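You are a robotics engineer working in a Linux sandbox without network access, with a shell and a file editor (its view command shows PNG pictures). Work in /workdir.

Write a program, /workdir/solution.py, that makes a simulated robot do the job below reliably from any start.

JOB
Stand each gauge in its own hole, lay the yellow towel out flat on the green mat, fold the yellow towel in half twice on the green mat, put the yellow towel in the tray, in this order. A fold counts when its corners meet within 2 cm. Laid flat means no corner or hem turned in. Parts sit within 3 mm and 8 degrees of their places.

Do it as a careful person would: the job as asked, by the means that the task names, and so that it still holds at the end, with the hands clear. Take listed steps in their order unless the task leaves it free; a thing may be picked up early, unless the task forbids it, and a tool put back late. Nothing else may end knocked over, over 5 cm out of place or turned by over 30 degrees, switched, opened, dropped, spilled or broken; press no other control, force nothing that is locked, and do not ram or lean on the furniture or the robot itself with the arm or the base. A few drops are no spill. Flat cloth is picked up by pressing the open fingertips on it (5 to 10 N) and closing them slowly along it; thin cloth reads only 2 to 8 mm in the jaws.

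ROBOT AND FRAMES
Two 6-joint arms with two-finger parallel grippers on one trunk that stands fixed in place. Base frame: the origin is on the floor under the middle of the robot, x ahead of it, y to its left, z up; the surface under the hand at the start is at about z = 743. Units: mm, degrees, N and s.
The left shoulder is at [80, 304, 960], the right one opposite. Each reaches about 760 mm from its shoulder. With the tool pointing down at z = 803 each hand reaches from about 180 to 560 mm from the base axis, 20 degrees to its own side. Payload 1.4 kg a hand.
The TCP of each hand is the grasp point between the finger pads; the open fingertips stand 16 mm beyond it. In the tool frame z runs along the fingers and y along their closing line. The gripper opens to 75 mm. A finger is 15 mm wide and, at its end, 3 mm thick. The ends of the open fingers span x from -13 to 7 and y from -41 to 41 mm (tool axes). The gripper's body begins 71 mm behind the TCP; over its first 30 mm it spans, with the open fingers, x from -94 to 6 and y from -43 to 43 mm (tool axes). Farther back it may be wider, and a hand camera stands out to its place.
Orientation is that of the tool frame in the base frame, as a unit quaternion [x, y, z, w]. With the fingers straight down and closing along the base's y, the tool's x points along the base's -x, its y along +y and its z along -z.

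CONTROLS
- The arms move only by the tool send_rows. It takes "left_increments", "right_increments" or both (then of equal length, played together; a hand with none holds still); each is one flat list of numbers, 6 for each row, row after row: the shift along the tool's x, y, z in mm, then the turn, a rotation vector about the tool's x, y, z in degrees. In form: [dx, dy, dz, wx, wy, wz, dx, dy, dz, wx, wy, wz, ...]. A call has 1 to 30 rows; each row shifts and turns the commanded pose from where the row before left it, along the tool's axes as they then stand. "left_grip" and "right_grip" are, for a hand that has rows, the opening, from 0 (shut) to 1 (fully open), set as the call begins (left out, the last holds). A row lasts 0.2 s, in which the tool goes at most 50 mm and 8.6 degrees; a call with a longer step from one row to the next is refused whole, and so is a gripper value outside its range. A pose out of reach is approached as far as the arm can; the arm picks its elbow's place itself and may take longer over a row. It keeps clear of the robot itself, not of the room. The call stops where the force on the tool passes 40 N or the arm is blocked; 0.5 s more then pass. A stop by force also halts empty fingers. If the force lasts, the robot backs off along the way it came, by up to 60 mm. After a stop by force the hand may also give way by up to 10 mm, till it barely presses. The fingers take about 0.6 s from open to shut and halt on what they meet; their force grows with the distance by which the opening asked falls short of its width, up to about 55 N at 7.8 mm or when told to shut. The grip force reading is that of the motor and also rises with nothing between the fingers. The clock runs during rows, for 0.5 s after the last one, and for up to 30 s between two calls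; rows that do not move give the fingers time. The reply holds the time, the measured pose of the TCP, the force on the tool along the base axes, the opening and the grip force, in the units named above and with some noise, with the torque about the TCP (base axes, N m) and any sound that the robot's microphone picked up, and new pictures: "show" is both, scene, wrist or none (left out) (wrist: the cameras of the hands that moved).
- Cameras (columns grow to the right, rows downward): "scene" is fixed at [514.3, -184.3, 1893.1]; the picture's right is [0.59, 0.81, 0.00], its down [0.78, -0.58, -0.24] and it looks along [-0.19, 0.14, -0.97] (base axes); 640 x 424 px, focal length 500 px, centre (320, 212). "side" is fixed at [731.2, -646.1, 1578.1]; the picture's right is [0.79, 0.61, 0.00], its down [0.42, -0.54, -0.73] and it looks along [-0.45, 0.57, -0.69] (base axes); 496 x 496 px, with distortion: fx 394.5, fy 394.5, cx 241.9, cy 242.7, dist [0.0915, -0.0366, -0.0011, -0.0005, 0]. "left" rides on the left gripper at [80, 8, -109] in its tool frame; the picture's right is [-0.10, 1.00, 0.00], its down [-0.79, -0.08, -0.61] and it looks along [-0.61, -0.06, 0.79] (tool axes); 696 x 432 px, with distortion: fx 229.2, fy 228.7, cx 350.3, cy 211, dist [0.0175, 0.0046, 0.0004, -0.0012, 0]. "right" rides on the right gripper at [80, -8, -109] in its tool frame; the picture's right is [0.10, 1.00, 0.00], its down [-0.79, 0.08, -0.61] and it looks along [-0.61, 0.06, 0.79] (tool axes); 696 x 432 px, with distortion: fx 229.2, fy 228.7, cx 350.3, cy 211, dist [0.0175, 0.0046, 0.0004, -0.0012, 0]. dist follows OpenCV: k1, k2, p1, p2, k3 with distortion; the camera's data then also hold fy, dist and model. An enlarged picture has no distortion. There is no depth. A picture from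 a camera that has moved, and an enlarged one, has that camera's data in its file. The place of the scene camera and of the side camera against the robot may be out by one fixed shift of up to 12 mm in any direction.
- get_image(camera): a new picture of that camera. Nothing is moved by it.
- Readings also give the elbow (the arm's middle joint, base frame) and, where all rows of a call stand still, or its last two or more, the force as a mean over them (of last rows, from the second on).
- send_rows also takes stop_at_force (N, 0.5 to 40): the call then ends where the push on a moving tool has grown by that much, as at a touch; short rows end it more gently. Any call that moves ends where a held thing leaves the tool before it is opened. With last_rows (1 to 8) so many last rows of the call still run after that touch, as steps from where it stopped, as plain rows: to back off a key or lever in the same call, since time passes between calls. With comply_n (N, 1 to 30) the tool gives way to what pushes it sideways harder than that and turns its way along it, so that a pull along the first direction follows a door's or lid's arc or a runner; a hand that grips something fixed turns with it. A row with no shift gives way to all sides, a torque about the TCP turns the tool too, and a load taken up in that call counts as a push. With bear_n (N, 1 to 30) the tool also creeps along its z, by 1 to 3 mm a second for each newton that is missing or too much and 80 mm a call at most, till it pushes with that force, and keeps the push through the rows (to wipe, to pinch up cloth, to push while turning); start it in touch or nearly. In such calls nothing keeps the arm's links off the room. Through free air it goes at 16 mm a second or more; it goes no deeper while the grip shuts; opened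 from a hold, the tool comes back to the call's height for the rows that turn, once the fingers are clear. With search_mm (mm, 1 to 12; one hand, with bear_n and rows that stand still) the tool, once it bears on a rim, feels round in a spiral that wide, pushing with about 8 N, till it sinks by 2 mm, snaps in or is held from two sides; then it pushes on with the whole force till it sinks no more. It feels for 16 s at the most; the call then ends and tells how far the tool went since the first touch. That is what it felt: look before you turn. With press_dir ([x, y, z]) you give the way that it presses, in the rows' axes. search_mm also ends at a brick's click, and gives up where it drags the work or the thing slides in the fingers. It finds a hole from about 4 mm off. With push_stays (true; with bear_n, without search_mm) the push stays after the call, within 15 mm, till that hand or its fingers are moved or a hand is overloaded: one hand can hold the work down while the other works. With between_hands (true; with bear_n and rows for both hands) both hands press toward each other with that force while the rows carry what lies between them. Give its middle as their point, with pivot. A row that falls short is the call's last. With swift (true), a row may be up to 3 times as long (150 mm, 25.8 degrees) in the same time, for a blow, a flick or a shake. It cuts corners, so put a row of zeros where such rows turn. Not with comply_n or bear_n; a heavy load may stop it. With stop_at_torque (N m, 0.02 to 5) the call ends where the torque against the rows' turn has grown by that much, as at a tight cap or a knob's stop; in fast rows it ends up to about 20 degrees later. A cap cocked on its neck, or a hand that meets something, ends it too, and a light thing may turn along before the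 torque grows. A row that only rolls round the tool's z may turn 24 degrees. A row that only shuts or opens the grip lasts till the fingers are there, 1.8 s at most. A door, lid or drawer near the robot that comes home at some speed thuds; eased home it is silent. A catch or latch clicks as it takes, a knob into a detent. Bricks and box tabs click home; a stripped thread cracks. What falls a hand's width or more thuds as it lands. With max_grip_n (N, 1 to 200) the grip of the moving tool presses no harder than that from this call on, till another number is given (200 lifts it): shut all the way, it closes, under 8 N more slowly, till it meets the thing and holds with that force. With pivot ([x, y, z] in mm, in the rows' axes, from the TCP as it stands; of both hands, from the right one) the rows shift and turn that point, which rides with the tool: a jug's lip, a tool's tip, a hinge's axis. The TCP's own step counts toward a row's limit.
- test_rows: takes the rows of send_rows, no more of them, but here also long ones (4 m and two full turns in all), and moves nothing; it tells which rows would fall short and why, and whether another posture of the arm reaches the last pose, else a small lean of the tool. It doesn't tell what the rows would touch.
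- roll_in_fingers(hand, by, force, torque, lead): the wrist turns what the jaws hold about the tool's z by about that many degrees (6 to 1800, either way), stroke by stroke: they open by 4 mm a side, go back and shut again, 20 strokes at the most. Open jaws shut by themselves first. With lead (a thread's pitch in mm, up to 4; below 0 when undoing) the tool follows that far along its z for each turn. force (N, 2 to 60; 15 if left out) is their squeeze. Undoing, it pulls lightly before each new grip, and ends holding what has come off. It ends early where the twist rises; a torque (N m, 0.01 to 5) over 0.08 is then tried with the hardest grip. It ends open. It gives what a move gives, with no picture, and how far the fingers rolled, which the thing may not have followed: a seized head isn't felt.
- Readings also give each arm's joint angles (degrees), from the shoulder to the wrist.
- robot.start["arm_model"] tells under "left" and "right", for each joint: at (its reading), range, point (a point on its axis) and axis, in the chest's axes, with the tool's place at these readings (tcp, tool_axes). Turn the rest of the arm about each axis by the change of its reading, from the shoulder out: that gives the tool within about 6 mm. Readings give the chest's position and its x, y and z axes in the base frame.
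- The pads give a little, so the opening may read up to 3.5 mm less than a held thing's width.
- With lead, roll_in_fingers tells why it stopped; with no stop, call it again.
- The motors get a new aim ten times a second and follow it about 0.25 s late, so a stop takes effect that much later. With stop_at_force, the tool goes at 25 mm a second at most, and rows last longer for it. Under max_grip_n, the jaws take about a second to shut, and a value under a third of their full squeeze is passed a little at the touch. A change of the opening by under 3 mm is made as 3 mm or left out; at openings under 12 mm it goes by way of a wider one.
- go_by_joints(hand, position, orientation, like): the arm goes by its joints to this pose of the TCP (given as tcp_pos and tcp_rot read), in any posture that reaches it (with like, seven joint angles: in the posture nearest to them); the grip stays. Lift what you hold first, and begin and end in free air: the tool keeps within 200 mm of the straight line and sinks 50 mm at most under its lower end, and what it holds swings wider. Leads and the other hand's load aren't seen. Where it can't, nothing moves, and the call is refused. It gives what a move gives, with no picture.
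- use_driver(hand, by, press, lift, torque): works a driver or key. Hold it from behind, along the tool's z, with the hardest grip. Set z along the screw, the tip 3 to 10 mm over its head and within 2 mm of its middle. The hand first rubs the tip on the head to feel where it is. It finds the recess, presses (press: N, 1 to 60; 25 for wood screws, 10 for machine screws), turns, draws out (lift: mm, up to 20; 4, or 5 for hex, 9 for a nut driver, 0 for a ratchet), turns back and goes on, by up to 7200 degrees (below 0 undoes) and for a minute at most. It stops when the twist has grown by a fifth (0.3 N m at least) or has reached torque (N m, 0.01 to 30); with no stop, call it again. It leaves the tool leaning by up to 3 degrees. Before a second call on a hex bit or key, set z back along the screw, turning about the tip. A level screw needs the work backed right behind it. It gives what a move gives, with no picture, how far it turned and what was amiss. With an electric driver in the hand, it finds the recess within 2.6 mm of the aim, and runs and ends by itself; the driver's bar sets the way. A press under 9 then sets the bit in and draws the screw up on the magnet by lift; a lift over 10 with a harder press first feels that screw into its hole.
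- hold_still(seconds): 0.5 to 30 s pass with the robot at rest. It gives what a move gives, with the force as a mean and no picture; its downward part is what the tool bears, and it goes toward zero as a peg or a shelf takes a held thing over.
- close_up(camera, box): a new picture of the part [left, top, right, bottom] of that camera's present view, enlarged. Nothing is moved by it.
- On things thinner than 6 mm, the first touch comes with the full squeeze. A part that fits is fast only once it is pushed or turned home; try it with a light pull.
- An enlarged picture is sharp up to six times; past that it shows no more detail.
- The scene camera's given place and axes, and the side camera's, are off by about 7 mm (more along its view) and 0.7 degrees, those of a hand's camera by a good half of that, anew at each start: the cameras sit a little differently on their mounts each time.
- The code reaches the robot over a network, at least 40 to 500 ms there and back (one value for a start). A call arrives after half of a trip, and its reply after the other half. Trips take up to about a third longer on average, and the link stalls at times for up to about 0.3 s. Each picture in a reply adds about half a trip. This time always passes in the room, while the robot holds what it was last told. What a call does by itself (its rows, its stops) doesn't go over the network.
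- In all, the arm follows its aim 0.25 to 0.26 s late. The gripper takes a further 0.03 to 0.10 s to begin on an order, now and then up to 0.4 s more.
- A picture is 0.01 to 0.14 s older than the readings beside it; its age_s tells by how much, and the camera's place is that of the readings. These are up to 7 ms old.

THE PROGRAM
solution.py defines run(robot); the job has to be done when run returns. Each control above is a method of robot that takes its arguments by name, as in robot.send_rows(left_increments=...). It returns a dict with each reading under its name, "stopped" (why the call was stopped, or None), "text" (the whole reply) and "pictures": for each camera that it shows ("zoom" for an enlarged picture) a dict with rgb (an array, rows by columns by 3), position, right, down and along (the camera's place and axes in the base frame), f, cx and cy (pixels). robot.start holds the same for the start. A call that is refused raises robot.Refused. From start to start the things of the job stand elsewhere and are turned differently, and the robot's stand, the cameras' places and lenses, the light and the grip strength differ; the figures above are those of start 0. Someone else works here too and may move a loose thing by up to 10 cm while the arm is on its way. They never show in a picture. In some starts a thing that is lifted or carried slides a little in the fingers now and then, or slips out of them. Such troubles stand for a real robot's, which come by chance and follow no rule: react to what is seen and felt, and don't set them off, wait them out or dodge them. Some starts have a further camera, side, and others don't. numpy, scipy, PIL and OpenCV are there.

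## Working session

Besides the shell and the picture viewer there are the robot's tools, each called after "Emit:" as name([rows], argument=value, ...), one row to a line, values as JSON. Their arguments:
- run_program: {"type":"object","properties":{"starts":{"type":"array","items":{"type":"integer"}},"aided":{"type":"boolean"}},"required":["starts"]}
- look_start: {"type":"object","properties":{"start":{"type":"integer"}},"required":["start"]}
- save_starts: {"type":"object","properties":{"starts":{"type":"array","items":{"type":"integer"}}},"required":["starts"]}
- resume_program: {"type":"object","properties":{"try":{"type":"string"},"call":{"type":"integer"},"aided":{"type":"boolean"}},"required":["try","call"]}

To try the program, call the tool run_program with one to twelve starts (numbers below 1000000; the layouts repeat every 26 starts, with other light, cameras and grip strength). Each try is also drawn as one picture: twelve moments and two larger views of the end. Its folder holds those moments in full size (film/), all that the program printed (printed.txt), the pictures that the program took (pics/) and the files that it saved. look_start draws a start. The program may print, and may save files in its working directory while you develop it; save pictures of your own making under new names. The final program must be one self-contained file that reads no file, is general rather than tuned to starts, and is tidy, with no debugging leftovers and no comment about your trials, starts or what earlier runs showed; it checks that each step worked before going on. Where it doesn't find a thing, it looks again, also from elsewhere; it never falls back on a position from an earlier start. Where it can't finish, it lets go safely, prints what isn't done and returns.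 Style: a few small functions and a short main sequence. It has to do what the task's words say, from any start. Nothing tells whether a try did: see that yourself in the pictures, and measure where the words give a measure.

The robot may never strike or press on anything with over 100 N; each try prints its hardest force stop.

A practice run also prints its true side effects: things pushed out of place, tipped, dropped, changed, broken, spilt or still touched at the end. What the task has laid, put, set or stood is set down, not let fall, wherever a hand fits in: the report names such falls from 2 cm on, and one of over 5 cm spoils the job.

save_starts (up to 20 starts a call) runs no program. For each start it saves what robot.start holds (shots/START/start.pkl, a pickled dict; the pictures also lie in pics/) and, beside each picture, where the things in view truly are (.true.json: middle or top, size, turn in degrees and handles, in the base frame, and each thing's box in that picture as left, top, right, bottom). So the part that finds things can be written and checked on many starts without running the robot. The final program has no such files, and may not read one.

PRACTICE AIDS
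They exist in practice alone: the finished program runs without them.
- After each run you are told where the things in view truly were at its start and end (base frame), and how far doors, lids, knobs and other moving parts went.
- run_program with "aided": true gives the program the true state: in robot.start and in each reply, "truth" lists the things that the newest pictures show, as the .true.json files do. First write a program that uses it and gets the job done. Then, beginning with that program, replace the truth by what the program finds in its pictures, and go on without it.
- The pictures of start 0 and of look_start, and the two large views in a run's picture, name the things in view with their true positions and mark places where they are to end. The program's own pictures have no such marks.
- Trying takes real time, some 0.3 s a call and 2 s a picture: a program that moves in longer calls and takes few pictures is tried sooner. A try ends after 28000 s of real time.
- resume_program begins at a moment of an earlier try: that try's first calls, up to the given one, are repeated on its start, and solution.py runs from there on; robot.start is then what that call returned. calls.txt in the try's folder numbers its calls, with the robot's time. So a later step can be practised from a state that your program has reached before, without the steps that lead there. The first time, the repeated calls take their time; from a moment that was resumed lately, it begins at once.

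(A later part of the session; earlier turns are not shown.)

View /workdir/v/fin0.png

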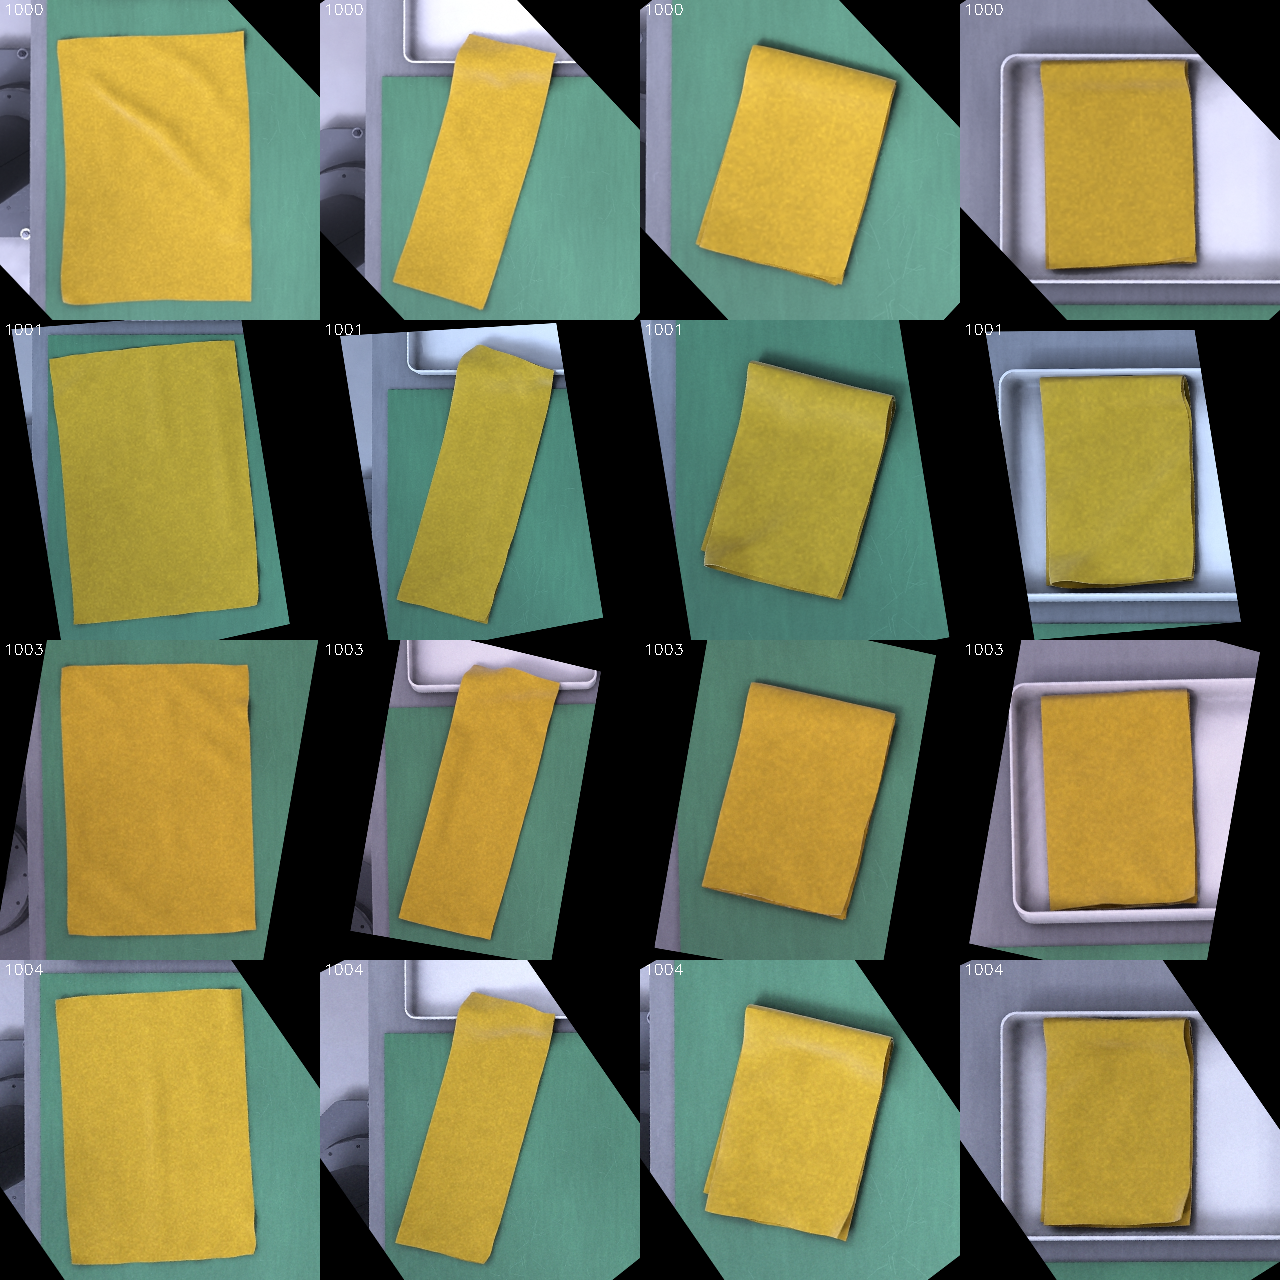

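View /workdir/v/fin1.png

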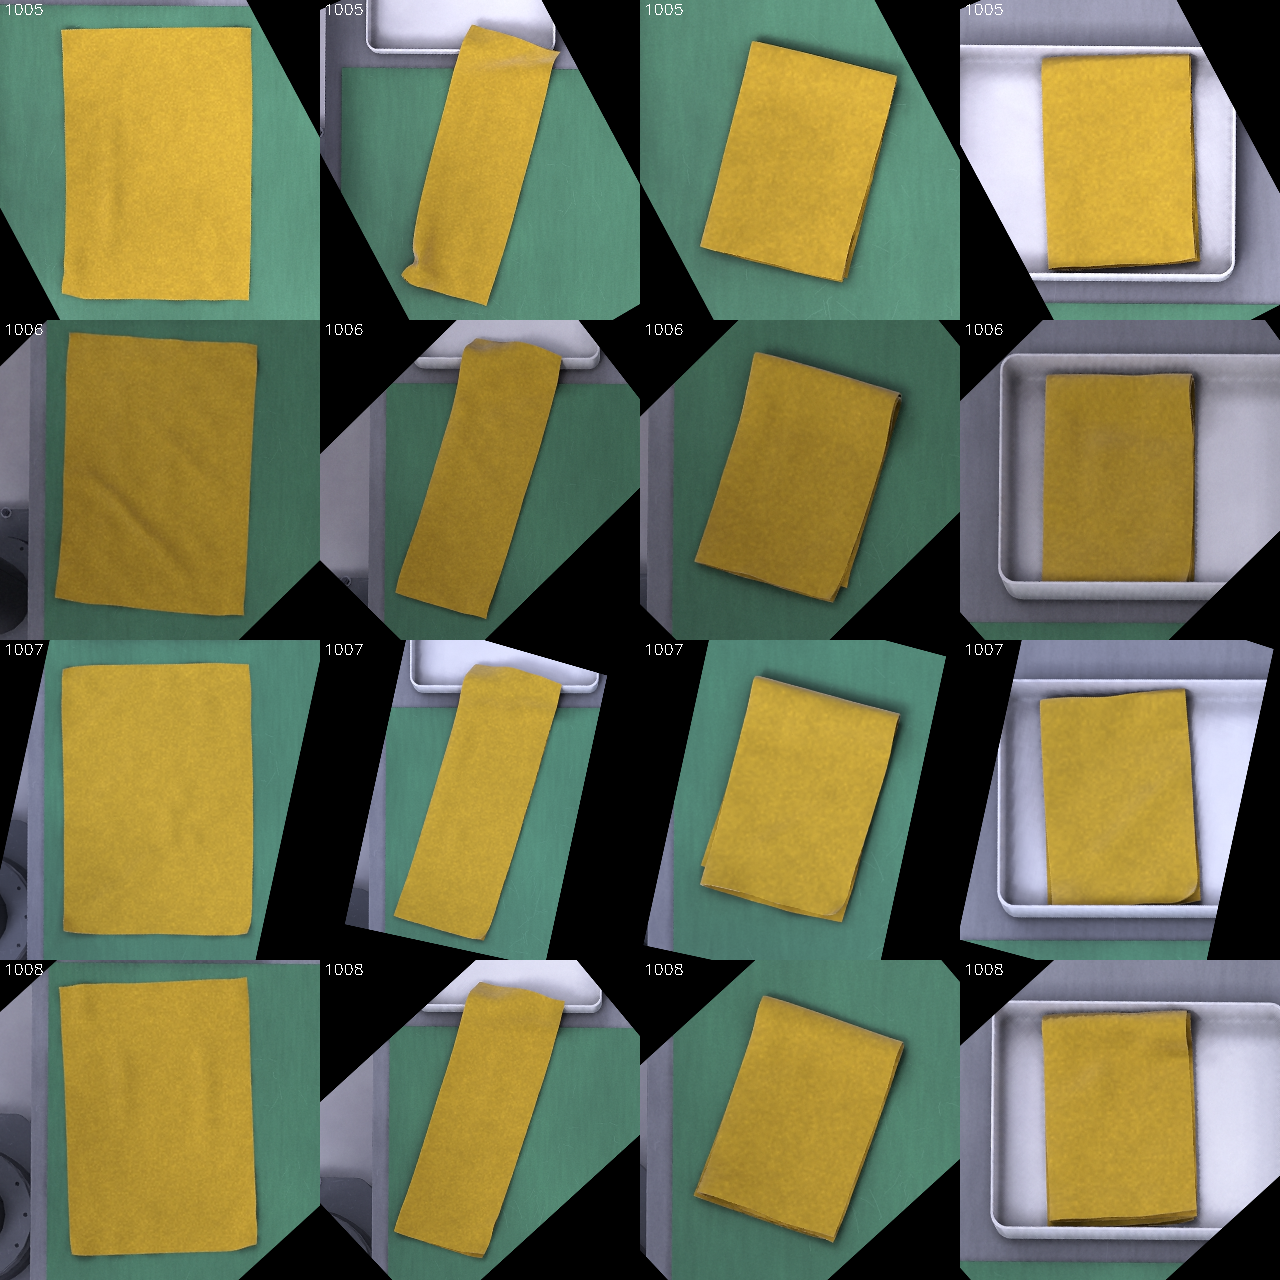

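View /workdir/v/fin2.png

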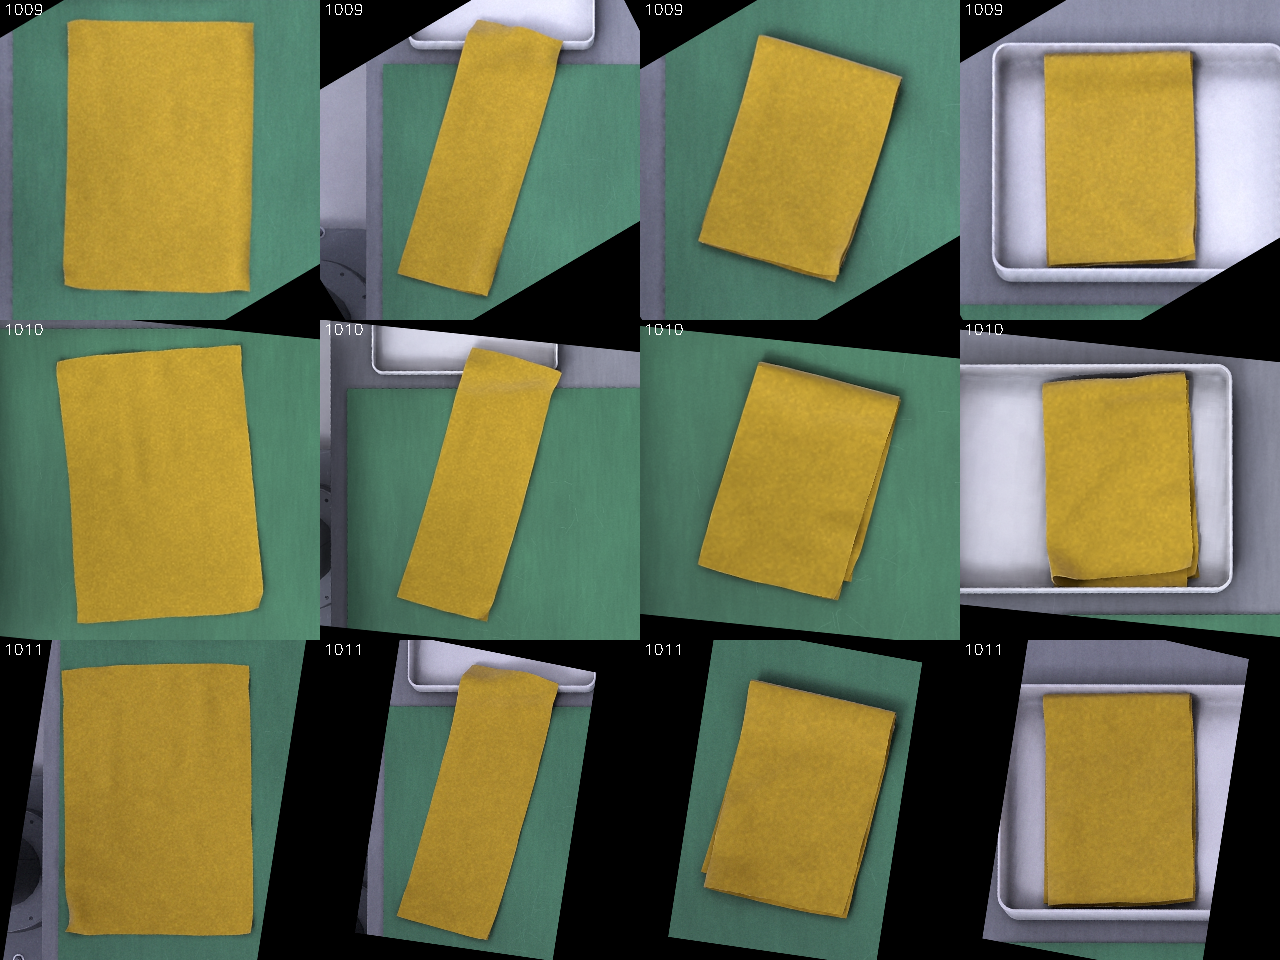

